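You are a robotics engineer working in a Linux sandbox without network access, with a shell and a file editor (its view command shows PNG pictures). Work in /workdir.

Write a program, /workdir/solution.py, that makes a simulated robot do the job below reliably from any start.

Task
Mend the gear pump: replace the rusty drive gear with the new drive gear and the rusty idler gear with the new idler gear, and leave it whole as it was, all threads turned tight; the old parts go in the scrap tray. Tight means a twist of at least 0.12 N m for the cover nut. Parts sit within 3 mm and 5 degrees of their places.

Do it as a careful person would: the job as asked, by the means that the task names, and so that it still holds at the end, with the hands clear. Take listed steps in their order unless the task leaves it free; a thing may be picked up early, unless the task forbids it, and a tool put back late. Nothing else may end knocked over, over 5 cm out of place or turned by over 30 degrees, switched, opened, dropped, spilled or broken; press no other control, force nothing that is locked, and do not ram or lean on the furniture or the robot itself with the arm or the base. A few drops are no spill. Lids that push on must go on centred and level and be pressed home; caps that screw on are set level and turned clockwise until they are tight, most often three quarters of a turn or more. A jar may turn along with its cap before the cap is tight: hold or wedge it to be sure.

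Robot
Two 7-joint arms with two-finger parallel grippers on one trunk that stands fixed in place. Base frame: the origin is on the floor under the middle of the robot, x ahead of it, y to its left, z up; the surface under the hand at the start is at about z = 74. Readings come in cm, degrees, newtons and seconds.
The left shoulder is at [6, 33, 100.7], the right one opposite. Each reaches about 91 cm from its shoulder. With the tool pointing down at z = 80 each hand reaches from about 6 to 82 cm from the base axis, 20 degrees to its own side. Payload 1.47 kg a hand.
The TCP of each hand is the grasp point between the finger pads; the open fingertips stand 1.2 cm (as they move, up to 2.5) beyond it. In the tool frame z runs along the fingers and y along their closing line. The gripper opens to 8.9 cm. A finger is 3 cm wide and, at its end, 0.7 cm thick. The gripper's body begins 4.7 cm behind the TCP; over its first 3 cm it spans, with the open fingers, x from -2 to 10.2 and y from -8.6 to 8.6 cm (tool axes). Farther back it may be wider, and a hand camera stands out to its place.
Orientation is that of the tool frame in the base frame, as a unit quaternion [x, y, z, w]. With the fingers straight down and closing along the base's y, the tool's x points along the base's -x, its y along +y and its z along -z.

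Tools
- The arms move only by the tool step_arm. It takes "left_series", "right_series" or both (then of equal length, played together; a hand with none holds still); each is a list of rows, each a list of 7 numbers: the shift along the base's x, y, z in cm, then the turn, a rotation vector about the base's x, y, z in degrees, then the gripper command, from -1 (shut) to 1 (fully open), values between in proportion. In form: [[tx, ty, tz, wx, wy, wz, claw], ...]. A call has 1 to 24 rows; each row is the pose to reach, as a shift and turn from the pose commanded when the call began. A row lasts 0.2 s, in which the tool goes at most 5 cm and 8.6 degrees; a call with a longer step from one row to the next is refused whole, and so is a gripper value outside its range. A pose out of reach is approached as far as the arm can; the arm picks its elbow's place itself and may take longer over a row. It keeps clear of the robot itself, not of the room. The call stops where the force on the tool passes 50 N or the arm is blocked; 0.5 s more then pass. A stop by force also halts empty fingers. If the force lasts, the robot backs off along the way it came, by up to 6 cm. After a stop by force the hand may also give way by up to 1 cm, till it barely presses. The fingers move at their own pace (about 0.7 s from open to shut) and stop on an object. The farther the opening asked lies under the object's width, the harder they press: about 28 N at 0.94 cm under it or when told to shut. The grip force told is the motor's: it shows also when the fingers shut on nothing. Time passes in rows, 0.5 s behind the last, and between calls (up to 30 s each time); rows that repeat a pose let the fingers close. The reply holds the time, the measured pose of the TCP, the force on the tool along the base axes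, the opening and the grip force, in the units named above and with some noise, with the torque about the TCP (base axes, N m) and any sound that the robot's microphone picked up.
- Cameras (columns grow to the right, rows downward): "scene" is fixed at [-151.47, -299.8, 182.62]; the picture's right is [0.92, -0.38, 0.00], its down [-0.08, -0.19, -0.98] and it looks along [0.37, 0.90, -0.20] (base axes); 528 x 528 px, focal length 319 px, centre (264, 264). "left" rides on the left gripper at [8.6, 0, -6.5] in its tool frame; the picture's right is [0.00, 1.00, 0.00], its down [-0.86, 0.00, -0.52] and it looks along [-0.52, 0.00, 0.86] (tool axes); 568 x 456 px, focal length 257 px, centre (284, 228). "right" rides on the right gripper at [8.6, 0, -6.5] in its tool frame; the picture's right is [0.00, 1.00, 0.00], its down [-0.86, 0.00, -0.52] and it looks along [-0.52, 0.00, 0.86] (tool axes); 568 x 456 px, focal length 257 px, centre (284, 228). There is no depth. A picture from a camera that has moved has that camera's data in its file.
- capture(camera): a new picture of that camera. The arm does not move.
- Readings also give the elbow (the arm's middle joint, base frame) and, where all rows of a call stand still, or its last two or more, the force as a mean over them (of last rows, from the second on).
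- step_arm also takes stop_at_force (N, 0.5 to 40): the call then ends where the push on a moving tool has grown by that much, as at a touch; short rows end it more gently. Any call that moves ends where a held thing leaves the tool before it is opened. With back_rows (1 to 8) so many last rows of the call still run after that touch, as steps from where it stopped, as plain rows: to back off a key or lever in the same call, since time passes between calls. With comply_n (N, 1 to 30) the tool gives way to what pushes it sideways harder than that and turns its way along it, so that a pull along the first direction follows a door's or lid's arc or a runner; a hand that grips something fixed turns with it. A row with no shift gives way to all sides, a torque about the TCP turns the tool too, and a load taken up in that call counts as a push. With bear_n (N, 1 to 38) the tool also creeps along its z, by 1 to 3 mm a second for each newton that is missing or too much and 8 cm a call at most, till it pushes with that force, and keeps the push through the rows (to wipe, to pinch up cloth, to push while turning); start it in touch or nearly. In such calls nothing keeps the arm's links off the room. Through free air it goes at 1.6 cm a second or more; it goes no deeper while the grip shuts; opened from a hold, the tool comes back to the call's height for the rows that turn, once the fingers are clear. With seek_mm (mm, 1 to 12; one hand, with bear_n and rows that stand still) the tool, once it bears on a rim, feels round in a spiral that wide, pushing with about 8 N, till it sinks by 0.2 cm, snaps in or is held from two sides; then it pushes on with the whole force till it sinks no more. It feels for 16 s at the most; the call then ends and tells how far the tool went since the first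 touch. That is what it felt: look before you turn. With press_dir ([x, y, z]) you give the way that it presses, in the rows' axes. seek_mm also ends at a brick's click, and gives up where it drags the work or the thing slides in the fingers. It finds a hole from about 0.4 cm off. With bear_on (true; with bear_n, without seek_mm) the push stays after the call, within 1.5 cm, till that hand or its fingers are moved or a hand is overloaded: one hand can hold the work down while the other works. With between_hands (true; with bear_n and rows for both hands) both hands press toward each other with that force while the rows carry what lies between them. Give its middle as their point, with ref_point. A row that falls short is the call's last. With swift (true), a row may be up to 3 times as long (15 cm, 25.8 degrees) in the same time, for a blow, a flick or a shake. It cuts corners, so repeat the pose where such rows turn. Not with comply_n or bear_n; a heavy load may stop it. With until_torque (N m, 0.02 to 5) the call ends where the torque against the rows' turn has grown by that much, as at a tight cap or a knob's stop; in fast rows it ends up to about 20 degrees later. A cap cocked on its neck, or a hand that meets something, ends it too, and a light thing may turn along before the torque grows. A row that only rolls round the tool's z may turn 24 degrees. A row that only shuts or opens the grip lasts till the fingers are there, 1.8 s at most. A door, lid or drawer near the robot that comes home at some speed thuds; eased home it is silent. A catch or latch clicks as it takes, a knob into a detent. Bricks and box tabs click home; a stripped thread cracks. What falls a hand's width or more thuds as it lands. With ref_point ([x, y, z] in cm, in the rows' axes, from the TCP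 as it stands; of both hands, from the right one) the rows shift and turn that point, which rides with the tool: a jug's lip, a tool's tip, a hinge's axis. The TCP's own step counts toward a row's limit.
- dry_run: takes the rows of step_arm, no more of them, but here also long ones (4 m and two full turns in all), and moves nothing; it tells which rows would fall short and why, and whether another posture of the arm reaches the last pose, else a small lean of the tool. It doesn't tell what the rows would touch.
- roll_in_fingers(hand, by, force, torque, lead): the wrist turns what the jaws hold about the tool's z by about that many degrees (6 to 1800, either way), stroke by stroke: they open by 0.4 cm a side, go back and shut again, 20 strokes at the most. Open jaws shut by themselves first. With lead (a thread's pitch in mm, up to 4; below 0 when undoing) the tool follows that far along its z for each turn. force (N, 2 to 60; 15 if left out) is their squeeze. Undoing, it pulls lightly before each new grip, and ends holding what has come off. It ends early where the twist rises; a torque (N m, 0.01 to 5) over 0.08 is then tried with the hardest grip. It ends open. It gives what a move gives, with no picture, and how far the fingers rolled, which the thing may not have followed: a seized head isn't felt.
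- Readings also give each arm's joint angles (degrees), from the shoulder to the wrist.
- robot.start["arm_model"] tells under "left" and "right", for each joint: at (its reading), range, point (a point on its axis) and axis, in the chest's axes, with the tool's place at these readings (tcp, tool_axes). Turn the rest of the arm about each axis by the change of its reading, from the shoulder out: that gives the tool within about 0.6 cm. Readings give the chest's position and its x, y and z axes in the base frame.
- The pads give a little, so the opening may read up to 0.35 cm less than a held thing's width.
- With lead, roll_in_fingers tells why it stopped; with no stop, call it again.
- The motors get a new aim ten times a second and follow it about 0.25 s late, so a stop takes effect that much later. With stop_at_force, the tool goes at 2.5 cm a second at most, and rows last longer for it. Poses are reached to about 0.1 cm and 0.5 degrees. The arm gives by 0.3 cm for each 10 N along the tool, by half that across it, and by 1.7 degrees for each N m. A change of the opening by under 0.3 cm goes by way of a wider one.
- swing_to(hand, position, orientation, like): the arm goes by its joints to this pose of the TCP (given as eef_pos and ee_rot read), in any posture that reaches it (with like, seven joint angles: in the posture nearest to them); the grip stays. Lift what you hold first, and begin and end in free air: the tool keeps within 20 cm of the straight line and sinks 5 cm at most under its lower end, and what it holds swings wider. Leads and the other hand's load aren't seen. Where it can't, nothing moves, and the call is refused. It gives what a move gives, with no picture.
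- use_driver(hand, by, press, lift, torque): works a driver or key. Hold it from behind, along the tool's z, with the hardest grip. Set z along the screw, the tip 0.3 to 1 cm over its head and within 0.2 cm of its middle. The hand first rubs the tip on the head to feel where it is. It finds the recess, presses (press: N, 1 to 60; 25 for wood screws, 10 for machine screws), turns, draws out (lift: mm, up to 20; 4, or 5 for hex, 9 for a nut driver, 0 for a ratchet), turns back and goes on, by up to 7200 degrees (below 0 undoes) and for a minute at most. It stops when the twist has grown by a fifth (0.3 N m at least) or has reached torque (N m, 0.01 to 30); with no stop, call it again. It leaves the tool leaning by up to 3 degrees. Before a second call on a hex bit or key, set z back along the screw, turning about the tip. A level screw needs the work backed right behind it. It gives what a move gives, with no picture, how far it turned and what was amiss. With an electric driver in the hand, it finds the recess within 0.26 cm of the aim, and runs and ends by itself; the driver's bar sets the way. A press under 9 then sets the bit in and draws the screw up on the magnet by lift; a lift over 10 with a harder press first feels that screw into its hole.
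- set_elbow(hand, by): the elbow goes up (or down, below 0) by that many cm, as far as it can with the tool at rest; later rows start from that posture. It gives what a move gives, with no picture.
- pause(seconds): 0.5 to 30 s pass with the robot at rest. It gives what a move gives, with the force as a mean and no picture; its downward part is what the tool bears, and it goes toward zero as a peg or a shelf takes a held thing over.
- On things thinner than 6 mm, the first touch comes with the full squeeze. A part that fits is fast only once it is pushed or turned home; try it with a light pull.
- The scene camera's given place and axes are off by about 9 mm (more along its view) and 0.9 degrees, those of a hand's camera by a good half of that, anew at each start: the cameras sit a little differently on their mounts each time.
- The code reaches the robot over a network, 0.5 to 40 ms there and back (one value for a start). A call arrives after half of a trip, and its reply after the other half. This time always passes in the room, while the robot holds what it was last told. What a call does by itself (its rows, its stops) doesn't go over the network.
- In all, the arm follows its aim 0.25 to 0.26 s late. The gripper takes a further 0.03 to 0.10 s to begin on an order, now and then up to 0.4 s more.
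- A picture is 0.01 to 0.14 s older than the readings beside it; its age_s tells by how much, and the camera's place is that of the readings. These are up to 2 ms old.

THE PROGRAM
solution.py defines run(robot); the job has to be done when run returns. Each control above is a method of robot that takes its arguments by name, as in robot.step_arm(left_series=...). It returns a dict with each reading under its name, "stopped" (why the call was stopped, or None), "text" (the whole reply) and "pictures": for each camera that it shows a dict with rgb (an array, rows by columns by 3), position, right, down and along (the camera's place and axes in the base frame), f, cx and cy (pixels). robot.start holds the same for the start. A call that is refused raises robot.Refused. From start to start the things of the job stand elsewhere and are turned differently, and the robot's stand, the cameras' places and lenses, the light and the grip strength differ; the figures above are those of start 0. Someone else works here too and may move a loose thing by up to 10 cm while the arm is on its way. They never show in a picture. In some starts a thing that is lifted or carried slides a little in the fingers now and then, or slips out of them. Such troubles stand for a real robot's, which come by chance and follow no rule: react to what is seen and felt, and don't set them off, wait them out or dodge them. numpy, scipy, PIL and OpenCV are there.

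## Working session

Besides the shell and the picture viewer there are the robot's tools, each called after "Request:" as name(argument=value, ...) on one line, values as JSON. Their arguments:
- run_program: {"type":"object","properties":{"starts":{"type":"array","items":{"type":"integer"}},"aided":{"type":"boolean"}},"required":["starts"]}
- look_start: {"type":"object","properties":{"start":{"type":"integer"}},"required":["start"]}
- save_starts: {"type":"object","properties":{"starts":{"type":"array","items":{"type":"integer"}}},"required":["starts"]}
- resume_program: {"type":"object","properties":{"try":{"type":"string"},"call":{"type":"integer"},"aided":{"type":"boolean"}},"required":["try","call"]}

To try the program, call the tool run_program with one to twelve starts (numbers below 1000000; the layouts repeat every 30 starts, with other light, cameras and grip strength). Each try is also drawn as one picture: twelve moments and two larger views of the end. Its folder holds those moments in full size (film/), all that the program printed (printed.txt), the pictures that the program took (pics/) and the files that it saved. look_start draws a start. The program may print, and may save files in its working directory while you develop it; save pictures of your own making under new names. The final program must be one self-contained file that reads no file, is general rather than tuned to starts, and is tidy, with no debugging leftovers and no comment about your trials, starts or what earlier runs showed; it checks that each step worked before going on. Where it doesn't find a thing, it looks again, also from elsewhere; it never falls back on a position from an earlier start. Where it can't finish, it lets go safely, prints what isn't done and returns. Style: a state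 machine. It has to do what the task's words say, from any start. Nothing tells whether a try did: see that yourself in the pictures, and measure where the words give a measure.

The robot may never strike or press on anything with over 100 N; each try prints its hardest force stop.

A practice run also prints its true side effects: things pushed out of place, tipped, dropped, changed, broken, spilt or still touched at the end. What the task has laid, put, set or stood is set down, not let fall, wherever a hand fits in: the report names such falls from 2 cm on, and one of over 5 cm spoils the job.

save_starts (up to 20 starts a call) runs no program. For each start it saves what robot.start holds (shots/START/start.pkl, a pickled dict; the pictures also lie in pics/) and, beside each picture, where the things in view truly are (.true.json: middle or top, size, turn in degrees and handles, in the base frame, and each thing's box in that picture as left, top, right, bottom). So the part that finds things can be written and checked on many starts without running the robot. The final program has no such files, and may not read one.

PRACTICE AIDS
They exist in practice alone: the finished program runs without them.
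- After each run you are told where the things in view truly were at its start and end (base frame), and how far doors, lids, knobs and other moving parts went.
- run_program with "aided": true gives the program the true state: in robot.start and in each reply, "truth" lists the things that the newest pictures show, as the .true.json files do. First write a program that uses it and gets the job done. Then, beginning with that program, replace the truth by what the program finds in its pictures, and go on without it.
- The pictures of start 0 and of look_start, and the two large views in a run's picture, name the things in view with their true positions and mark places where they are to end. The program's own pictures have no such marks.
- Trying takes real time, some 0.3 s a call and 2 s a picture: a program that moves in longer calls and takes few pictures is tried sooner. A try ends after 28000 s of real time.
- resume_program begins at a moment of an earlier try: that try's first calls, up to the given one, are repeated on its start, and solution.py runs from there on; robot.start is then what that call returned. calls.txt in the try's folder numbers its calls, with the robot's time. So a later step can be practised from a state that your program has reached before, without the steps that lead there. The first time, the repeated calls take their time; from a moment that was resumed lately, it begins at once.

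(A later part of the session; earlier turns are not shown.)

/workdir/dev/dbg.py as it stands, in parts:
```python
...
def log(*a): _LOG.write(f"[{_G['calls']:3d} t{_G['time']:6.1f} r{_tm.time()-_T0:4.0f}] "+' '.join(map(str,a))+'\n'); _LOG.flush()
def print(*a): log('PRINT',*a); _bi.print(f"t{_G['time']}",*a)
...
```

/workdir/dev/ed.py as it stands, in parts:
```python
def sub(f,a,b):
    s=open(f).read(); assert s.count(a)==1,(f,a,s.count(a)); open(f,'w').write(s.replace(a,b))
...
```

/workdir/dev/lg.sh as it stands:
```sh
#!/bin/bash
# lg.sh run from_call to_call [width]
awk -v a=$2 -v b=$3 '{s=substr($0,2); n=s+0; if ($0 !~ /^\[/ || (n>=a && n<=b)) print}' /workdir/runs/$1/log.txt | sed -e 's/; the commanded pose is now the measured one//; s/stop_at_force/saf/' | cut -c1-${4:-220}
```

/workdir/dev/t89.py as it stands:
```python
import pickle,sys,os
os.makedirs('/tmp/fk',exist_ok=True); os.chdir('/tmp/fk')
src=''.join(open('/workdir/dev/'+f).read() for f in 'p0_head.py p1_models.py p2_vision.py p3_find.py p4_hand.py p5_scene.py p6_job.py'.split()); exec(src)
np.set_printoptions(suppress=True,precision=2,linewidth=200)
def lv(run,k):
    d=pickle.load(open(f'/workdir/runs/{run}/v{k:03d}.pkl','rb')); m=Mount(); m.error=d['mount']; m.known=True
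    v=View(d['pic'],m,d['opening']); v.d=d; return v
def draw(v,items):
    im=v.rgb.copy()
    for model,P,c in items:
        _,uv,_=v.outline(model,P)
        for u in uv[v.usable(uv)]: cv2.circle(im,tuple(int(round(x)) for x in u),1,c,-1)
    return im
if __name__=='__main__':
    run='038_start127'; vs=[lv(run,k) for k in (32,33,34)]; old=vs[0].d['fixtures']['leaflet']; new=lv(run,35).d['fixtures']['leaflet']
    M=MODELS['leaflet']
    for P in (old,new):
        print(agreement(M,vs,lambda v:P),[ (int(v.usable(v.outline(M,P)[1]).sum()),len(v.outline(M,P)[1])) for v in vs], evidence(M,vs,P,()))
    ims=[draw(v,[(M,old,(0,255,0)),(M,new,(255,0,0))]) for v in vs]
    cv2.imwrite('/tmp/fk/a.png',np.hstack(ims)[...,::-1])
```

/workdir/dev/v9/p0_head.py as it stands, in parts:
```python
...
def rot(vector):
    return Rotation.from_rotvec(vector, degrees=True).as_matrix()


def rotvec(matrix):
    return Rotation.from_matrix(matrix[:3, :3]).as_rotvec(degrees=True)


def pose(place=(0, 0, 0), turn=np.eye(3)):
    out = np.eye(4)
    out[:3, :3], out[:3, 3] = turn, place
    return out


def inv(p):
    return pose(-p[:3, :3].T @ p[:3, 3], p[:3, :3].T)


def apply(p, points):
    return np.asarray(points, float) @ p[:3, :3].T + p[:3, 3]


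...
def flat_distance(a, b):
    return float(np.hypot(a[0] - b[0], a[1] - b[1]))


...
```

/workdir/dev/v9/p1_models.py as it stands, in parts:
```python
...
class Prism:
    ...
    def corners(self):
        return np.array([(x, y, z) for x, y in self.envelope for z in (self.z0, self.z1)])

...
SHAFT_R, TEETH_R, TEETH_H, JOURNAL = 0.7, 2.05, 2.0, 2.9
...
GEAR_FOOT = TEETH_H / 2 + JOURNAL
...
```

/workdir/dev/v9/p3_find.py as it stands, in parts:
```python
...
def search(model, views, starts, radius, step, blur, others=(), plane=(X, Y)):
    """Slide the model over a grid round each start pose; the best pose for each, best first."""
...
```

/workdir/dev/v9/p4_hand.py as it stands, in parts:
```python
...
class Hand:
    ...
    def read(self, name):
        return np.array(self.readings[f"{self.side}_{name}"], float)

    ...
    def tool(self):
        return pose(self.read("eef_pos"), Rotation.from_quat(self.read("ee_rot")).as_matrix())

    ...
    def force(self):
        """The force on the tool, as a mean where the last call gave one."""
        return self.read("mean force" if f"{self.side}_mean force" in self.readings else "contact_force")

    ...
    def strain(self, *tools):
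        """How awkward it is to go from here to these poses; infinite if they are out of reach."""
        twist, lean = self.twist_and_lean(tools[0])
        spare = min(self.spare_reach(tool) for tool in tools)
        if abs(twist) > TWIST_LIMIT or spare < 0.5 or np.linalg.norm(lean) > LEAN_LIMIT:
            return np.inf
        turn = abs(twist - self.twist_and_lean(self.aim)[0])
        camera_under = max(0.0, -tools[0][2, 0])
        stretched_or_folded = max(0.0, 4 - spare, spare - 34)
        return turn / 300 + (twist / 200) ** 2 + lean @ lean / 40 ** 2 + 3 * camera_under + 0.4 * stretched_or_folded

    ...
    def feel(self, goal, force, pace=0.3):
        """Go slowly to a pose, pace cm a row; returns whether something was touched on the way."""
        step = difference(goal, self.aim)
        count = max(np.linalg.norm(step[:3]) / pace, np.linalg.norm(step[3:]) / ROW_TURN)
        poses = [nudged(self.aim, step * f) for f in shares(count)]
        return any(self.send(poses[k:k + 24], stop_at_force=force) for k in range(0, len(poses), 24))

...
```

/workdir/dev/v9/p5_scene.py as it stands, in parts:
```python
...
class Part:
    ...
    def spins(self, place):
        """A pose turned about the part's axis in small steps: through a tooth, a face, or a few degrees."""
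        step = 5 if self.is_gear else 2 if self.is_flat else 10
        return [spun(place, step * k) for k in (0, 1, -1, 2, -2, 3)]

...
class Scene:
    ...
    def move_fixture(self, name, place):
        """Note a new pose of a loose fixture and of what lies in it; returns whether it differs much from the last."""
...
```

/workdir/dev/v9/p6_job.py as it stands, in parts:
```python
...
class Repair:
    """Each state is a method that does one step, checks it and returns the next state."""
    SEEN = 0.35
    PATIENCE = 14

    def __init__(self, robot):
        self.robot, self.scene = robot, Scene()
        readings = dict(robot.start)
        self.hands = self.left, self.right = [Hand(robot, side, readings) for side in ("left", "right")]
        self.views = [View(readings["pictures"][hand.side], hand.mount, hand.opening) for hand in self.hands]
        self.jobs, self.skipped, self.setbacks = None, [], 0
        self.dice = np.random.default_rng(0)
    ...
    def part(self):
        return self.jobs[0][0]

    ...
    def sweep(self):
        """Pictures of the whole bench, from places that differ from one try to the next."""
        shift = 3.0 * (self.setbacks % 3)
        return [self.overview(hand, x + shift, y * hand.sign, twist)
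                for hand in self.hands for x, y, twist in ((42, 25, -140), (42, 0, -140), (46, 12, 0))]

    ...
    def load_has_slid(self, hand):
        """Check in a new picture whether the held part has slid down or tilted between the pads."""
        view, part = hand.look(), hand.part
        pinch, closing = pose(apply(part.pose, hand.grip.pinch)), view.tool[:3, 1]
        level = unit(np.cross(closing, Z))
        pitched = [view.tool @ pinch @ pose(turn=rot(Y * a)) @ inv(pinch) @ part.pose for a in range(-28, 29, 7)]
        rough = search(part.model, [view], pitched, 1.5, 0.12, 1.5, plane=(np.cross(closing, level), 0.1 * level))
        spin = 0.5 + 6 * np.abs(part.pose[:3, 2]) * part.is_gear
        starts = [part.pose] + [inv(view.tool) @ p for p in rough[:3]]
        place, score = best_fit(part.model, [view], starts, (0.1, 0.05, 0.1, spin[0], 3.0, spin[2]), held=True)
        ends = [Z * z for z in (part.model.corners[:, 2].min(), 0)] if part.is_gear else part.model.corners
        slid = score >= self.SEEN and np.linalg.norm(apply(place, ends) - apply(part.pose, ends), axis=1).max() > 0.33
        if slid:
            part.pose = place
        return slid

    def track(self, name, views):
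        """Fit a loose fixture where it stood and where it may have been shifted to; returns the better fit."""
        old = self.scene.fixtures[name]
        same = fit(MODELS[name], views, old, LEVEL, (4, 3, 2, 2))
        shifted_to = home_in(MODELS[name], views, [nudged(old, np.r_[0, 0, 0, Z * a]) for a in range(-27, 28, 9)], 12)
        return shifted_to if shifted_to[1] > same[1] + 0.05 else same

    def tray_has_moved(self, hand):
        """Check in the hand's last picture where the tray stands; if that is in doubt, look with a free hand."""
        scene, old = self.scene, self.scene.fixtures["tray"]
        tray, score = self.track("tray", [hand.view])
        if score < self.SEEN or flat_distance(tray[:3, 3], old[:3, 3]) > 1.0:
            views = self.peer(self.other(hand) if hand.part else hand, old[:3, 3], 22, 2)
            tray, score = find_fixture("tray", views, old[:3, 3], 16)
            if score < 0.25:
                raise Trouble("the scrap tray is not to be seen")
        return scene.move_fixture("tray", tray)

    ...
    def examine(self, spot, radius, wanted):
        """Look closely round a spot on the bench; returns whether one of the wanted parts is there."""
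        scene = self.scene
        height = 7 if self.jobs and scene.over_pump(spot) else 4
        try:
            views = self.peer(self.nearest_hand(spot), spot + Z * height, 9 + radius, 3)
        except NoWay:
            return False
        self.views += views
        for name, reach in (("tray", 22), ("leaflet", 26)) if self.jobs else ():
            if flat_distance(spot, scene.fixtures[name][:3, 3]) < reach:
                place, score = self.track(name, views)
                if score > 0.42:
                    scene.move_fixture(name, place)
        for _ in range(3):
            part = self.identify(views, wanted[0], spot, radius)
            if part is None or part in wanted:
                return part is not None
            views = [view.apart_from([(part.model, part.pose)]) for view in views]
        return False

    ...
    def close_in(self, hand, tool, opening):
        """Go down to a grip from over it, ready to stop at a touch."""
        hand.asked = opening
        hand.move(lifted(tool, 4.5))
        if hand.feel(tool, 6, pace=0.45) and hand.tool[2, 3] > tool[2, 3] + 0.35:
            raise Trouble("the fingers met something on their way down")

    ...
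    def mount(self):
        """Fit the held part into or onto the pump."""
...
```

```bash
cd /workdir/dev; ./lg.sh 038_start127 381 402 250 | grep -v dry | cut -c1-250 | head -50; echo; ./lg.sh 038_start124 0 2000 250 | grep -v dry | grep -B28 -A32 "not tight" | cut -c1-230
```

```text
[381 t 747.1 r 921]   LOOK 54 left aim-tool [-0.3  -0.04 -0.03 -0.2  -0.16  0.06]
[381 t 747.1 r 922]   FIND_FLAT [53.23 15.59 74.04] [-0. -0. 90.] 0.62 TRUE  1.6s
[381 t 747.1 r 922]   COLOUR_FITS wear plate True 0.0s
[381 t 747.1 r 922]   EXAMINE [53.26 15.58 74.09] 4.0 True [('wear plate', 'bench')]
[381 t 747.1 r 922] STATE pick_up wear plate rss 368
[383 t 751.5 r 925]    step_ l n10  [53.73 15.61 81.99] F [0.4, -0.1, 1.0] T [0.02, 0.03, -0.04] op 8.88 0.0 j [42, 20, -23, 119, 12, 43, 12] 
[383 t 751.5 r 925]   GRIP left width 5.6 mounts True lean in part 0 twist,lean 20.0 0.0 gaps 0.45
[385 t 752.5 r 927]   LOOK 55 left aim-tool [-0.47 -0.02 -0.05 -0.    0.23 -0.03]
[385 t 752.5 r 927]   REFIT wear plate  score 0.59 change [-0.03  0.01 -0.02] [-0.  -0.   0.5] mid [53.19 15.6  74.43] y90.4 t0.0 TRUE  0.1s
[386 t 753.9 r 928]    step_ l n1  [53.58 15.62 80.97] F [0.2, -0.5, 0.1] T [-0.01, 0.02, 0.01] op 7.1 0.1 j [42, 21, -23, 120, 13, 41, 11] 
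[387 t 756.5 r 930]    step_ l n10 {'saf': 6} [53.46 15.51 76.57] F [-2.1, 0.5, 4.0] T [-0.17, 0.07, -0.07] op 7.15 1.7 j [42, 27, -22, 120, 18, 36, 8] 
[388 t 757.5 r 932]    step_ l n2  [53.74 15.29 77.13] F [-2.61, -0.92, 8.27] T [-0.08, -0.04, 0.03] op 3.92 0.3 j [41, 26, -22, 120, 18, 36, 8] stopped in row 1 (left hand): the force on the tool passed its limit at 50 N (the readings are from after
[389 t 758.6 r 933]    step_ l n2  [53.7  15.29 77.1 ] F [-0.03, 0.44, 0.43] T [0.01, 0.01, -0.01] op 7.08 0.1 j [42, 26, -22, 120, 18, 36, 8] 
[389 t 758.6 r 933] PRINT In pick_up: the fingers shut to 3.9 cm on the wear plate, not to 5.6
[389 t 758.6 r 933] STATE recover wear plate rss 368
[390 t 759.6 r 933]    step_ l n2  [53.59 15.27 83.91] F [0.3, -0.6, -0.8] T [-0.01, -0.02, -0.03] op 7.08 0.0 j [44, 18, -25, 119, 12, 44, 12] 
[390 t 759.6 r 933] STATE hunt wear plate rss 368
[392 t 761.0 r 935]    step_ l n4  [50.1  16.74 90.49] F [0.0, -0.3, -0.6] T [0.03, -0.01, 0.02] op 8.87 0.1 j [46, -5, -26, 138, -4, 32, 18] 
[394 t 762.1 r 936]   LOOK 56 left aim-tool [-0.08 -0.    0.13 -0.3  -0.04  0.04]
[396 t 764.1 r 938]    step_ l n7  [50.09 16.7  90.53] F [0.2, -0.9, 0.8] T [0.01, 0.01, 0.03] op 8.87 0.0 j [51, -5, -30, 138, -5, 31, -102] 
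[398 t 765.1 r 939]   LOOK 57 left aim-tool [-0.05  0.05  0.13  0.21  0.24 -0.01]
[400 t 767.0 r 941]    step_ l n6  [53.07 15.46 91.  ] F [-0.2, 0.3, 0.1] T [0.0, -0.02, -0.02] op 8.87 0.0 j [55, 12, -36, 115, 8, 56, -51] 
[402 t 768.0 r 942]   LOOK 58 left aim-tool [0.12 0.11 0.1  0.06 0.1  0.01]
[402 t 768.0 r 944]   FIND_FLAT [48.45 12.64 74.04] [ -0.   -0.  103.5] 0.64 TRUE  1.8s
[402 t 768.0 r 944]   COLOUR_FITS wear plate True 0.1s
[402 t 768.0 r 944]   EXAMINE [53.19 15.6  74.09] 4.0 True [('wear plate', 'bench')]
[402 t 768.0 r 944] STATE pick_up wear plate rss 368

[387 t 704.7 r 882]    step_ l n16  [50.97  7.78 86.13] F [-1.0, 2.1, 0.0] T [0.07, 0.02, 0.05] op 1.71 28.2 j [33, 16, -3, 115, 1, 49, 149] 
[388 t 708.1 r 886]    step_ l n14 {'until_torque': 0.15} [50.94  7.71 85.98] F [-2.8, 0.7, 3.0] T [-0.03, 0.02, 0.01] op 1.71 27.8 j [-7, 20, 39, 115, -16, 51, -139] 
[389 t 713.2 r 890]    step_ l n16  [51.02  7.7  85.95] F [-3.3, -0.2, 0.0] T [0.0, 0.07, -0.04] op 1.71 28.2 j [32, 16, -3, 115, 1, 49, 149] 
[390 t 716.6 r 894]    step_ l n14 {'until_torque': 0.15} [50.98  7.73 85.85] F [-0.3, 0.0, -0.2] T [-0.02, 0.01, -0.02] op 1.69 28.0 j [-5, 20, 37, 115, -16, 50, -139] 
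[391 t 721.3 r 898]    step_ l n16  [51.02  7.7  85.82] F [-0.9, -1.6, -0.1] T [-0.01, 0.04, -0.03] op 1.69 27.9 j [33, 16, -4, 115, 2, 49, 149] 
[392 t 725.4 r 904]    step_ l n14 {'until_torque': 0.15} [51.02  7.73 85.69] F [-1.4, 0.5, 1.5] T [0.03, 0.02, -0.02] op 1.69 28.3 j [-7, 21, 39, 115, -17, 50, -138] 
[393 t 730.1 r 907]    step_ l n16  [50.99  7.72 85.67] F [-0.5, 0.3, 0.6] T [0.03, 0.0, 0.06] op 1.69 28.0 j [32, 16, -3, 115, 1, 48, 150] 
[394 t 735.5 r 915]    step_ l n24 {'until_torque': 0.15} [51.    7.74 85.58] F [0.5, -0.2, 0.3] T [-0.01, -0.02, -0.01] op 1.69 27.7 j [9, 18, 21, 115, -8, 49, -33] 
[395 t 738.8 r 921]    step_ l n14 {'until_torque': 0.15} [51.01  7.73 85.53] F [0.3, 0.1, -0.7] T [0.03, 0.0, 0.0] op 1.69 27.6 j [-6, 20, 38, 115, -16, 50, -139] 
[396 t 743.5 r 924]    step_ l n16  [51.    7.71 85.47] F [-1.1, -0.5, 0.3] T [-0.01, 0.03, -0.04] op 1.69 28.1 j [33, 16, -4, 116, 2, 48, 149] 
[397 t 745.4 r 932]    step_ l n24 {'until_torque': 0.15} [50.99  7.7  85.47] F [-0.5, -0.4, -0.1] T [-0.01, 0.0, 0.0] op 1.69 28.0 j [30, 16, -1, 116, 0, 48, 120] stopped in row 5 (left hand): the torque grew by the amount asked
[398 t 746.2 r 936]    step_ l n1  [50.99  7.7  85.47] F [0.0, -0.3, 0.8] T [0.0, 0.0, 0.05] op 1.69 27.8 j [30, 16, 0, 116, 0, 48, 118] 
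[399 t 746.9 r 939]    step_ l n1  [50.98  7.7  85.46] F [-0.1, 0.0, -0.6] T [0.01, -0.01, 0.07] op 1.69 27.5 j [29, 16, 0, 115, 0, 48, 116] 
[400 t 747.6 r 943]    step_ l n1  [50.98  7.7  85.46] F [-0.9, -0.2, 0.3] T [-0.01, -0.05, 0.07] op 1.69 28.7 j [29, 16, 0, 115, 0, 48, 113] 
[401 t 748.4 r 947]    step_ l n1  [50.98  7.7  85.46] F [0.7, -1.3, -0.4] T [0.02, 0.01, 0.03] op 1.69 28.4 j [29, 17, 1, 115, 0, 48, 111] 
[402 t 749.1 r 951]    step_ l n1  [50.98  7.7  85.46] F [-0.5, 0.1, -0.7] T [0.0, 0.01, 0.07] op 1.69 27.8 j [28, 17, 1, 115, 0, 48, 108] 
[403 t 749.9 r 954]    step_ l n1  [50.98  7.7  85.46] F [1.4, -0.2, 0.1] T [0.01, -0.02, 0.07] op 1.69 27.9 j [28, 17, 1, 115, 0, 48, 106] 
[404 t 750.6 r 958]    step_ l n1  [50.98  7.7  85.46] F [0.0, 0.4, -0.4] T [0.01, 0.0, 0.07] op 1.69 27.8 j [28, 16, 2, 115, -1, 48, 104] 
[405 t 751.3 r 962]    step_ l n1  [50.98  7.7  85.46] F [0.5, -0.3, 1.0] T [0.06, -0.02, 0.04] op 1.69 28.0 j [28, 17, 2, 115, -1, 48, 101] 
[406 t 752.1 r 966]    step_ l n1  [50.98  7.7  85.46] F [0.8, -0.5, -0.3] T [-0.01, 0.01, 0.01] op 1.69 28.4 j [27, 17, 2, 115, -1, 48, 99] 
[407 t 752.8 r 970]    step_ l n1  [50.97  7.7  85.46] F [-0.9, -0.6, 0.2] T [0.08, -0.01, 0.01] op 1.69 27.4 j [27, 17, 3, 115, -1, 48, 96] 
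[408 t 753.5 r 973]    step_ l n1  [50.97  7.7  85.46] F [-2.0, 1.4, 1.5] T [0.0, 0.01, 0.08] op 1.69 28.1 j [27, 17, 3, 115, -1, 48, 94] 
[409 t 754.3 r 977]    step_ l n1  [50.97  7.7  85.46] F [-0.8, 0.4, -0.3] T [-0.05, 0.0, 0.03] op 1.69 28.0 j [26, 17, 3, 115, -1, 48, 91] 
[410 t 755.0 r 981]    step_ l n1  [50.97  7.7  85.46] F [-0.5, 0.4, 0.0] T [-0.1, 0.02, 0.08] op 1.69 28.4 j [26, 17, 4, 115, -1, 48, 89] 
[411 t 756.1 r 983]    step_ l n2  [50.97  7.7  85.46] F [0.13, 0.19, -0.25] T [-0.01, 0.02, 0.04] op 3.24 0.0 j [26, 17, 4, 116, -1, 48, 89] 
[412 t 757.2 r 984]    step_ l n2  [50.94  7.63 90.13] F [-0.5, 0.2, 0.3] T [-0.01, -0.01, 0.03] op 3.24 0.0 j [26, 13, 4, 112, -1, 55, 89] 
[414 t 758.3 r 985]   LOOK 53 left aim-tool [ 0.06  0.06 -0.07 -0.08 -0.08 -0.09]
[414 t 758.3 r 986]   REFIT cover nut seated score 0.69 change [ 0.   -0.   -0.01] [-0.   0.   0.8] mid [51.01  7.71 83.75] y179.3 t0.0 TRUE  0.3s
[414 t 758.3 r 986] PRINT In tighten: the nut is not tight on the cover
[414 t 758.3 r 986] STATE recover cover nut rss 376
[414 t 758.3 r 986] STATE tighten cover nut rss 376
[416 t 760.0 r 987]    step_ l n4  [51.04  7.75 91.29] F [0.8, -0.9, -0.9] T [0.0, -0.02, -0.05] op 8.83 0.0 j [31, 12, -2, 112, 1, 57, 148] 
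[416 t 760.0 r 987]   GRIP left width 1.7 mounts True lean in part 0 twist,lean 149.0 0.0 gaps 0.43
[418 t 761.1 r 988]   LOOK 54 left aim-tool [-0.04 -0.    0.02  0.06  0.1   0.01]
[418 t 761.1 r 989]   REFIT cover nut seated score 0.71 change [-0.01 -0.01  0.02] [ 0.  -0.  -0.2] mid [50.99  7.71 83.76] y179.1 t0.0 TRUE  0.3s
[419 t 762.6 r 990]    step_ l n1  [51.03  7.73 90.29] F [-0.8, -0.1, 0.5] T [-0.02, -0.02, 0.03] op 3.2 0.1 j [31, 12, -2, 112, 1, 55, 148] 
[420 t 765.2 r 992]    step_ l n10 {'saf': 6} [51.1   7.71 85.82] F [0.6, 0.7, 0.3] T [0.02, -0.05, 0.01] op 3.2 0.1 j [31, 16, -2, 115, 1, 49, 148] 
[421 t 766.5 r 993]    step_ l n3  [51.04  7.68 85.83] F [-0.82, -0.19, 0.03] T [-0.02, 0.06, 0.01] op 1.68 27.5 j [31, 16, -2, 115, 1, 49, 148] 
[422 t 768.5 r 997]    step_ l n24 {'until_torque': 0.15} [50.99  7.67 85.81] F [-0.5, -0.2, 0.4] T [0.03, 0.11, -0.16] op 1.68 27.7 j [26, 16, 3, 115, -1, 49, 105] stopped in row 7 (left hand): the torque grew by the amount asked
[423 t 769.2 r 999]    step_ l n1  [50.99  7.68 85.81] F [0.4, -1.5, -0.4] T [-0.03, -0.06, 0.2] op 1.74 28.2 j [26, 16, 4, 115, -1, 48, 103] 
[424 t 769.9 r1000]    step_ l n1  [50.99  7.68 85.81] F [-1.2, 0.9, -0.3] T [0.1, 0.06, 0.21] op 1.74 27.9 j [26, 16, 4, 115, -1, 49, 101] 
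[425 t 770.8 r1003]    step_ l n1  [50.99  7.68 85.81] F [-2.5, 3.2, 2.1] T [0.05, 0.01, 0.28] op 1.74 27.7 j [25, 16, 4, 115, -1, 49, 98] 
[426 t 772.0 r1005]    step_ l n2  [50.99  7.57 85.8 ] F [-0.22, 0.51, -0.03] T [0.01, 0.0, 0.02] op 3.23 0.0 j [25, 16, 4, 115, -2, 49, 98] 
[427 t 772.7 r1006]    step_ l n1  [50.89  7.66 90.08] F [-0.6, -0.5, -0.3] T [-0.01, -0.01, 0.01] op 3.23 0.1 j [25, 13, 4, 112, -1, 55, 98] 
[429 t 773.7 r1007]   LOOK 55 left aim-tool [ 0.06  0.03 -0.08 -0.1  -0.07 -0.44]
[429 t 773.7 r1008]   REFIT cover nut seated score 0.70 change [-0.02  0.    0.01] [-0.  -0.   3.2] mid [50.99  7.72 83.77] y130.4 t0.0 TRUE  0.3s
[429 t 773.7 r1008] STATE finish  rss 376
[429 t 773.7 r1008] STATE recover  rss 376
[431 t 777.3 r1011]    step_ l n13  [ 41.93  48.   104.86] F [0.5, -0.1, 0.3] T [0.01, 0.0, -0.02] op 8.85 0.0 j [7, -20, -25, 121, -8, 77, 8] 
[431 t 777.3 r1011] PRINT The pump is mended.
```

```bash
cd /workdir/runs; cat > /tmp/fk/fz.py <<'E'
import glob,re
out=[]
for f in sorted(glob.glob('/workdir/runs/0[23]*_*/log.txt')):
    L=open(f).read().split('\n')
    for i,l in enumerate(L):
        m=re.search(r"\{'stop_at_force': 6\} \[.*?\] F \[(.*?)\].* op ([0-9.]+)",l)
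        if m and float(m.group(2))>6.5:
            fz=float(m.group(1).split(',')[2]); nxt=re.search(r'op ([0-9.]+)',L[i+1])
            out.append((fz,f.split('/')[-2],l[:14],'stopped' in l,nxt and nxt.group(1),'limit' in L[i+1]))
out.sort(reverse=True); print(len(out))
for o in out[:22]: print(o)
E
python3 /tmp/fk/fz.py; grep -l "passed its limit" 0[23]*_*/log.txt | head -20
```

```text
165
(4.0, '038_start127', '[387 t 756.5 r', False, '3.92', True)
(3.0, '032_start119', '[315 t 543.6 r', False, '0.0', False)
(2.5, '032_start121', '[443 t 643.0 r', False, '0.0', False)
(1.5, '026_start103', '[175 t 340.5 r', True, None, False)
(1.4, '023_start26', '[506 t 817.0 r', False, '5.6', False)
(1.3, '038_start127', '[440 t 820.6 r', False, '5.6', False)
(1.3, '024_start24', '[163 t 315.6 r', False, '5.6', False)
(1.1, '032_start117', '[394 t 613.6 r', False, '5.58', False)
(1.0, '026_start107', '[243 t 443.1 r', False, '5.59', False)
(1.0, '026_start103', '[138 t 281.0 r', False, '5.62', False)
(1.0, '026_start101', '[299 t 522.0 r', False, '5.6', False)
(0.9, '038_start125', '[139 t 281.6 r', False, '5.59', False)
(0.9, '032_start116', '[166 t 305.6 r', False, '5.63', False)
(0.8, '032_start122', '[347 t 567.2 r', False, '5.63', False)
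(0.8, '026_start107', '[261 t 467.0 r', False, '5.61', False)
(0.7, '038_start125', '[261 t 465.7 r', False, '5.6', False)
(0.7, '032_start121', '[464 t 666.6 r', False, '5.61', False)
(0.7, '032_start120', '[139 t 278.8 r', False, '5.59', False)
(0.7, '032_start117', '[253 t 420.1 r', False, '5.62', False)
(0.7, '023_start26', '[159 t 329.0 r', False, '5.62', False)
(0.7, '023_start24', '[239 t 441.6 r', False, '5.6', False)
(0.6, '032_start119', '[336 t 567.0 r', False, '5.59', False)
038_start127/log.txt
```

```bash
cd /workdir/dev; cat > /tmp/fk/e.py <<'E'
exec(open('ed.py').read())
f='p6_job.py'
sub(f,'''        pitched = [view.tool @ pinch @ pose(turn=rot(Y * a)) @ inv(pinch) @ part.pose for a in range(-28, 29, 7)]
''','''        pitched = [view.tool @ pinch @ pose(turn=rot(Y * a)) @ inv(pinch) @ place for a in range(-28, 29, 7)
                   for place in (part.spins(part.pose) if part.is_gear else [part.pose])]
''')
sub(f,"[inv(view.tool) @ p for p in rough[:3]]","[inv(view.tool) @ p for p in rough[:5 if part.is_gear else 3]]")
sub(f,'''        ends = [Z * z for z in (part.model.corners[:, 2].min(), 0)] if part.is_gear else part.model.corners
        slid = score >= self.SEEN and np.linalg.norm(apply(place, ends) - apply(part.pose, ends), axis=1).max() > 0.33
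''','''        marks = [-GEAR_FOOT * Z, TEETH_R * X, -TEETH_R * X] if part.is_gear else part.model.corners
        moved = np.linalg.norm(apply(place, marks) - apply(part.pose, marks), axis=1).max()
        slid = score >= part.least_agreement and moved > 0.33
''')
sub(f,'''    def tray_has_moved(self, hand):''','''    def recheck(self, name, views):
        """Note where a loose fixture stands in some close pictures. A shift has to show from high up too."""
        place, score = self.track(name, views)
        seen = score > 0.42
        if seen and flat_distance(place[:3, 3], self.scene.fixtures[name][:3, 3]) > 1.5:
            place, score = self.track(name, views + self.sweep())
            seen = score > 0.3
        if seen:
            self.scene.move_fixture(name, place)

    def tray_has_moved(self, hand):''')
sub(f,'''                place, score = self.track(name, views)
                if score > 0.42:
                    scene.move_fixture(name, place)
        for _ in range(3):''','''                self.recheck(name, views)
        for _ in range(3):''')
sub(f,'''        if hand.feel(tool, 6, pace=0.45) and hand.tool[2, 3] > tool[2, 3] + 0.35:
''','''        held_up = hand.feel(tool, 6, pace=0.45) and hand.tool[2, 3] > tool[2, 3] + 0.35
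        if held_up or self.part.is_flat and hand.force[2] > 2.4:
''')
sub(f,"        if score < self.SEEN or flat","        if score < 0.35 or flat")
sub(f,"    SEEN = 0.35\n","")
sub('p4_hand.py',"max(0.0, 4 - spare, spare - 34)","max(0.0, 4 - spare, 1.5 * (spare - 32))")
E
python3 /tmp/fk/e.py; grep -n SEEN p*.py
cat > t93.py <<'E'
exec(open('/workdir/dev/t89.py').read().split("if __name__")[0])
run='038_start127'; vs=[lv(run,k) for k in (32,33,34)]; old=vs[0].d['fixtures']['leaflet']
class S: pass
s=S(); s.scene=S(); s.scene.fixtures={'leaflet':old}
m={c:[lv(run,k) for k in range(11,40) if lv(run,k).d['cam']==c] for c in('left',)}
w=[lv(run,1),lv(run,6)]
w[1].mount.error=vs[0].mount.error; w[0].mount.error=lv(run,5).mount.error
for v in (vs,vs+w[1:],vs+w):
    p,sc=Repair.track(s,'leaflet',v); print(p[:3,3],rotvec(p),sc)
E
python3 t93.py; ./build.sh dev; awk 'length>120' p*.py; python3 t84.py nut 60 1 2>&1 | tail -5
```

```text
[ 68.22 -20.25  74.09] [ 17.08 -61.36  27.89] 0.5601918009147615
[71.08 -7.18 74.08] [  3.5  -62.92   5.73] 0.5056349715124965
[71.08 -7.17 74.08] [  3.51 -62.92   5.74] 0.4077977455644647
built
ok   nut 14 [ 3.5 14.9] y280 t90 near leaflet 2.0 sb 2 1s take1.85l hunt[4, 17] take1.7l
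ok   nut 7 [-10.1  10. ] y224 t0 near cover nut 1.7 sb 1 0s take1.7l
ok   nut 21 [-7.5  2.9] y158 t90 near leaflet 2.0 sb 2 1s take1.85r hunt[-3, -12] take1.7l
ok   nut 2 [ -5.5 -10.9] y73 t90 near pump 0.8 sb 2 1s take1.85l hunt[-1, 17] take1.7l
59 60
```

```bash
cd /workdir/dev; cat t84.py; python3 t84.py nut 60 1 2>&1 | grep -v '^ok' | tail -5; mkdir -p v10; cp p?_*.py v10/
```

```text
exec(open('/workdir/dev/fake2.py').read())
which,N,seed=sys.argv[1],int(sys.argv[2]),int(sys.argv[3]); rng=np.random.default_rng(seed)
cases={'nut':('cover nut','pump'),'plate':('wear plate','pump'),'cover':('pump cover','pump'),'drive':('new drive gear','pump'),'idler':('new idler gear','pump'),'rdrive':('rusty drive gear','tray'),'ridler':('rusty idler gear','tray')}
tot=ok=0
for w in which.split(','):
  S=states('pick_up',*cases[w]); keys=sorted(S)
  for n in range(N):
    lay=keys[rng.integers(len(keys))]; j,st=load(S[lay]); sc=j.scene; p=j.part
    for _ in range(500):
        d=rng.uniform(5,24)*compass(rng.uniform(0,360)); spot=sc.pump[:3,3]+d; yaw=rng.uniform(0,360)
        tilt=rng.choice([0,90,90]) if p.kind=='nut' else 0 if p.is_flat else rng.choice([65,90])
        P=settled(p,pose(spot,rot(Z*yaw)@rot(Y*tilt)),sc.level)
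        pts=np.vstack([p.model.corners]+[q.points for q in p.model.prisms])
        if sc.gaps(pts,[P],p)[1:].min()>0.0 and sc.inland[tuple(bench_cells(spot))]>4 and not any(MODELS['tray'].gap(apply(inv(sc.fixtures['tray']),[spot+Z*.2]),1)<0 for _ in [0]): break
    p.pose=P; p.where='lost'; j.setbacks=1; t=time.time()
    g=sc.gaps(pts,[P],p)[1:]; names=['pump',*sc.fixtures,*[q.name for q in sc.placed(p)]]
    r=play(j,'hunt'); tot+=1; ok+=r
    _bi.print('ok  ' if r else 'FAIL',w,lay,d[:2].round(1),'y%.0f t%d'%(yaw,tilt),'near',names[g.argmin()],'%.1f'%g.min(),'sb',j.setbacks,'%.0fs'%(time.time()-t),*[x for x in _G['trail'][1:]][:24],flush=True)
_bi.print(ok,tot)
FAIL nut 23 [7.5 4.2] y308 t90 near leaflet 0.3 sb 15 12s !drag: no hand has a clear hunt[8, 4] !drag: no hand has a clear hunt[8, 4] !drag: no hand has a clear hunt[8, 4] !drag: no hand has a clear hunt[8, 4] !drag: no hand has a clear hunt[8, 4] !drag: no hand has a clear hunt[8, 4] !drag: no hand has a clear hunt[8, 4] !drag: no hand has a clear hunt[8, 4] !drag: no hand has a clear hunt[8, 4] !drag: no hand has a clear hunt[8, 4] !drag: no hand has a clear hunt[8, 4] !drag: no hand has a clear hunt[8, 4]
59 60
```

Request:
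run_program(starts=[132,133,134,135,136,137,138,139])

```text
start 132: the program ran to its end; ended at 688 s after 376 calls; force stops 0; side effects: none; picture: runs/039_start132/film.png
truly, at the start (base frame, cm): new drive gear middle [45.8, 2.7, 78.7], turned 38.0 degrees; new idler gear middle [68.3, -2.8, 77.4], turned -159.0 degrees; wear plate middle [56.0, 3.5, 80.9], turned -90.0 degrees; pump cover middle [56.0, 3.5, 82.4], turned -90.0 degrees; cover nut middle [56.0, 9.3, 83.7], turned -90.0 degrees; cover nut middle [56.0, -2.3, 83.7], turned -90.0 degrees; rusty drive gear middle [56.0, 5.3, 80.3], turned -90.0 degrees; scrap top [45.0, -22.5, 74.4], turned -90.0 degrees; scrap tray middle [45.0, -22.5, 75.7], turned -90.0 degrees
truly, at the end (base frame, cm): new drive gear middle [56.0, 5.3, 80.3], turned 31.0 degrees; wear plate middle [56.0, 3.5, 80.9], turned -90.0 degrees; pump cover middle [56.0, 3.5, 82.4], turned -90.0 degrees; cover nut middle [56.0, 9.3, 83.7], turned 14.0 degrees; cover nut middle [56.0, -2.3, 83.7], turned 44.0 degrees; rusty drive gear middle [45.5, -19.0, 76.4], turned 84.0 degrees; rusty idler gear middle [45.6, -27.0, 76.4], turned -64.0 degrees; scrap top [45.0, -22.5, 74.4], turned -90.0 degrees; scrap tray middle [45.0, -22.5, 75.7], turned -90.0 degrees
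t312.6 In set_aside: the wear plate slipped out of the fingers
t688.1 The pump is mended.

start 133: the program ran to its end; ended at 713 s after 375 calls; force stops 0; side effects: none; picture: runs/039_start133/film.png
truly, at the start (base frame, cm): new drive gear middle [52.9, -4.0, 78.7], turned 124.0 degrees; new idler gear middle [36.3, 7.3, 77.4], turned -166.0 degrees; wear plate middle [46.0, 3.5, 80.9], turned -90.0 degrees; pump cover middle [46.0, 3.5, 82.4], turned -90.0 degrees; cover nut middle [46.0, 9.3, 83.7], turned -90.0 degrees; cover nut middle [46.0, -2.3, 83.7], turned -90.0 degrees; rusty drive gear middle [46.0, 5.3, 80.3], turned -90.0 degrees; scrap top [35.0, -22.5, 74.4], turned -90.0 degrees; scrap tray middle [35.0, -22.5, 75.7], turned -90.0 degrees; leaflet middle [71.2, 4.9, 87.3], turned -80.0 degrees
truly, at the end (base frame, cm): new drive gear middle [46.0, 5.3, 80.3], turned 121.0 degrees; wear plate middle [46.0, 3.5, 80.9], turned -90.0 degrees; pump cover middle [46.0, 3.5, 82.4], turned -90.0 degrees; cover nut middle [46.0, 9.3, 83.7], turned 41.0 degrees; cover nut middle [46.0, -2.3, 83.7], turned 14.0 degrees; rusty drive gear middle [38.0, -18.7, 76.5], turned 32.0 degrees; rusty idler gear middle [34.0, -26.9, 76.4], turned -98.0 degrees; scrap top [35.0, -22.5, 74.4], turned -90.0 degrees; scrap tray middle [35.0, -22.5, 75.7], turned -90.0 degrees
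t713.5 The pump is mended.

start 134: the program ran to its end; ended at 721 s after 398 calls; force stops 0; side effects: none; picture: runs/039_start134/film.png
truly, at the start (base frame, cm): new drive gear middle [66.0, -17.3, 78.7], turned 58.0 degrees; new idler gear middle [39.3, 10.3, 77.4], turned 69.0 degrees; wear plate middle [51.0, 8.5, 80.9], turned -90.0 degrees; pump cover middle [51.0, 8.5, 82.4], turned -90.0 degrees; cover nut middle [51.0, 14.3, 83.7], turned -90.0 degrees; cover nut middle [51.0, 2.7, 83.7], turned -90.0 degrees; rusty drive gear middle [51.0, 10.3, 80.3], turned -90.0 degrees; scrap top [40.0, -17.5, 74.4], turned -90.0 degrees; scrap tray middle [40.0, -17.5, 75.7], turned -90.0 degrees
truly, at the end (base frame, cm): new drive gear middle [51.0, 10.3, 80.3], turned 60.0 degrees; wear plate middle [51.0, 8.5, 80.9], turned -90.0 degrees; pump cover middle [50.9, 8.5, 82.4], turned -90.0 degrees; cover nut middle [51.0, 14.3, 83.7], turned 14.0 degrees; cover nut middle [51.0, 2.7, 83.7], turned 45.0 degrees; rusty drive gear middle [41.4, -14.8, 76.5], turned 31.0 degrees; rusty idler gear middle [39.7, -23.7, 76.4], turned -108.0 degrees; scrap top [40.0, -17.5, 74.4], turned -90.0 degrees; scrap tray middle [40.0, -17.5, 75.7], turned -90.0 degrees
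t452.1 In mount: the wear plate slipped out of the fingers
t721.4 The pump is mended.

start 135: the program ran to its end; ended at 753 s after 410 calls; force stops 0; side effects: none; picture: runs/039_start135/film.png
truly, at the start (base frame, cm): new drive gear middle [68.7, -1.7, 78.7], turned -141.0 degrees; new idler gear middle [54.0, -15.4, 76.4], turned -33.0 degrees; wear plate middle [56.0, 8.5, 80.9], turned -90.0 degrees; pump cover middle [56.0, 8.5, 82.4], turned -90.0 degrees; cover nut middle [56.0, 14.3, 83.7], turned -90.0 degrees; cover nut middle [56.0, 2.7, 83.7], turned -90.0 degrees; rusty drive gear middle [56.0, 10.3, 80.3], turned -90.0 degrees; scrap top [44.5, -17.5, 74.4], turned -89.0 degrees; scrap tray middle [44.5, -17.5, 75.7], turned -89.0 degrees
truly, at the end (base frame, cm): new drive gear middle [56.0, 10.3, 80.3], turned -148.0 degrees; wear plate middle [56.0, 8.5, 80.9], turned -90.0 degrees; pump cover middle [56.0, 8.5, 82.4], turned -90.0 degrees; cover nut middle [56.0, 14.3, 83.7], turned 16.0 degrees; cover nut middle [56.0, 2.7, 83.7], turned 16.0 degrees; rusty drive gear middle [45.5, -15.3, 76.5], turned 168.0 degrees; rusty idler gear middle [45.1, -21.5, 76.4], turned -68.0 degrees; scrap top [44.5, -17.5, 74.4], turned -89.0 degrees; scrap tray middle [44.5, -17.5, 75.7], turned -89.0 degrees
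t753.3 The pump is mended.

start 136: the program ran to its end; ended at 705 s after 384 calls; force stops 0; side effects: none; picture: runs/039_start136/film.png
truly, at the start (base frame, cm): new drive gear middle [56.7, 3.2, 78.7], turned -122.0 degrees; new idler gear middle [38.7, -1.3, 77.4], turned -135.0 degrees; wear plate middle [46.0, 3.5, 80.9], turned -90.0 degrees; pump cover middle [46.0, 3.5, 82.4], turned -90.0 degrees; cover nut middle [46.0, 9.3, 83.7], turned -90.0 degrees; cover nut middle [46.0, -2.3, 83.7], turned -90.0 degrees; rusty drive gear middle [46.0, 5.3, 80.3], turned -90.0 degrees; scrap top [35.0, -22.5, 74.4], turned -90.0 degrees; scrap tray middle [35.0, -22.5, 75.7], turned -90.0 degrees
truly, at the end (base frame, cm): new drive gear middle [46.0, 5.3, 80.3], turned -121.0 degrees; wear plate middle [46.0, 3.5, 80.9], turned -90.0 degrees; pump cover middle [46.0, 3.6, 82.4], turned -90.0 degrees; cover nut middle [46.0, 9.3, 83.7], turned 41.0 degrees; cover nut middle [46.0, -2.3, 83.7], turned 46.0 degrees; rusty drive gear middle [34.4, -24.0, 76.5], turned -156.0 degrees; rusty idler gear middle [34.8, -18.0, 76.5], turned -121.0 degrees; scrap top [35.0, -22.5, 74.4], turned -90.0 degrees; scrap tray middle [35.0, -22.5, 75.7], turned -90.0 degrees
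t308.3 In pick_up: the wear plate slipped out of the fingers
t705.0 The pump is mended.

start 137: the program ran to its end; ended at 677 s after 367 calls; force stops 0; side effects: none; picture: runs/039_start137/film.png
truly, at the start (base frame, cm): new drive gear middle [67.7, 17.5, 78.7], turned -86.0 degrees; new idler gear middle [73.0, 4.8, 77.4], turned 104.0 degrees; wear plate middle [61.0, 3.5, 80.9], turned -90.0 degrees; pump cover middle [61.0, 3.5, 82.4], turned -90.0 degrees; cover nut middle [61.0, 9.3, 83.7], turned -90.0 degrees; cover nut middle [61.0, -2.3, 83.7], turned -90.0 degrees; rusty drive gear middle [61.0, 5.3, 80.3], turned -90.0 degrees; scrap top [50.0, -22.5, 74.4], turned -90.0 degrees; scrap tray middle [50.0, -22.5, 75.7], turned -90.0 degrees
truly, at the end (base frame, cm): new drive gear middle [61.0, 5.3, 80.3], turned -90.0 degrees; wear plate middle [61.0, 3.5, 80.9], turned -90.0 degrees; pump cover middle [61.0, 3.5, 82.4], turned -90.0 degrees; cover nut middle [61.0, 9.3, 83.7], turned -72.0 degrees; cover nut middle [61.0, -2.3, 83.7], turned 45.0 degrees; rusty drive gear middle [49.4, -23.9, 76.5], turned -149.0 degrees; rusty idler gear middle [51.4, -19.2, 76.5], turned -150.0 degrees; scrap top [50.0, -22.5, 74.4], turned -90.0 degrees; scrap tray middle [50.0, -22.5, 75.7], turned -90.0 degrees
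t676.7 The pump is mended.

start 138: the program ran to its end; ended at 752 s after 422 calls; force stops 0; side effects: none; picture: runs/039_start138/film.png
truly, at the start (base frame, cm): new drive gear middle [52.3, -18.9, 78.7], turned 111.0 degrees; new idler gear middle [67.1, -16.1, 76.1], turned 92.0 degrees; wear plate middle [51.0, 8.5, 80.9], turned -90.0 degrees; pump cover middle [51.0, 8.5, 82.4], turned -90.0 degrees; cover nut middle [51.0, 14.3, 83.7], turned -90.0 degrees; cover nut middle [51.0, 2.7, 83.7], turned -90.0 degrees; rusty drive gear middle [51.0, 10.3, 80.3], turned -90.0 degrees; scrap top [40.0, -17.5, 74.4], turned -90.0 degrees; scrap tray middle [40.0, -17.5, 75.7], turned -90.0 degrees; leaflet middle [72.5, 14.9, 87.3], turned -94.0 degrees
truly, at the end (base frame, cm): new drive gear middle [51.0, 10.3, 80.3], turned 121.0 degrees; wear plate middle [51.0, 8.5, 80.9], turned -90.0 degrees; pump cover middle [51.0, 8.5, 82.4], turned -90.0 degrees; cover nut middle [51.0, 14.3, 83.7], turned 14.0 degrees; cover nut middle [51.0, 2.7, 83.7], turned 14.0 degrees; rusty drive gear middle [40.7, -15.1, 76.5], turned -141.0 degrees; rusty idler gear middle [39.6, -21.4, 76.5], turned -123.0 degrees; scrap top [40.0, -17.5, 74.4], turned -90.0 degrees; scrap tray middle [40.0, -17.5, 75.7], turned -90.0 degrees
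t752.1 The pump is mended.

start 139: the program ran to its end; ended at 840 s after 479 calls; force stops 0; side effects: none; picture: runs/039_start139/film.png
truly, at the start (base frame, cm): new drive gear middle [70.2, 2.6, 78.7], turned -115.0 degrees; new idler gear middle [53.9, -14.0, 76.4], turned -69.0 degrees; wear plate middle [56.0, 3.5, 80.9], turned -90.0 degrees; pump cover middle [56.0, 3.5, 82.4], turned -90.0 degrees; cover nut middle [56.0, 9.3, 83.7], turned -90.0 degrees; cover nut middle [56.0, -2.3, 83.7], turned -90.0 degrees; rusty drive gear middle [56.0, 5.3, 80.3], turned -90.0 degrees; scrap top [44.5, -22.6, 74.4], turned -87.0 degrees; scrap tray middle [44.5, -22.6, 75.7], turned -87.0 degrees
truly, at the end (base frame, cm): new drive gear middle [56.0, 5.3, 80.3], turned -116.0 degrees; wear plate middle [56.0, 3.5, 80.9], turned -90.0 degrees; pump cover middle [56.0, 3.4, 82.4], turned -90.0 degrees; cover nut middle [56.0, 9.3, 83.7], turned -106.0 degrees; cover nut middle [56.0, -2.3, 83.7], turned 43.0 degrees; rusty drive gear middle [45.3, -20.2, 76.5], turned 32.0 degrees; rusty idler gear middle [45.2, -27.1, 76.4], turned -64.0 degrees; scrap top [44.5, -22.6, 74.4], turned -87.0 degrees; scrap tray middle [44.5, -22.6, 75.7], turned -87.0 degrees
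t570.8 In tighten: the cover nut is not where it was
t619.9 In drag: the cover nut was out of the fingers' reach, and has been dragged
t839.6 The pump is mended.
```

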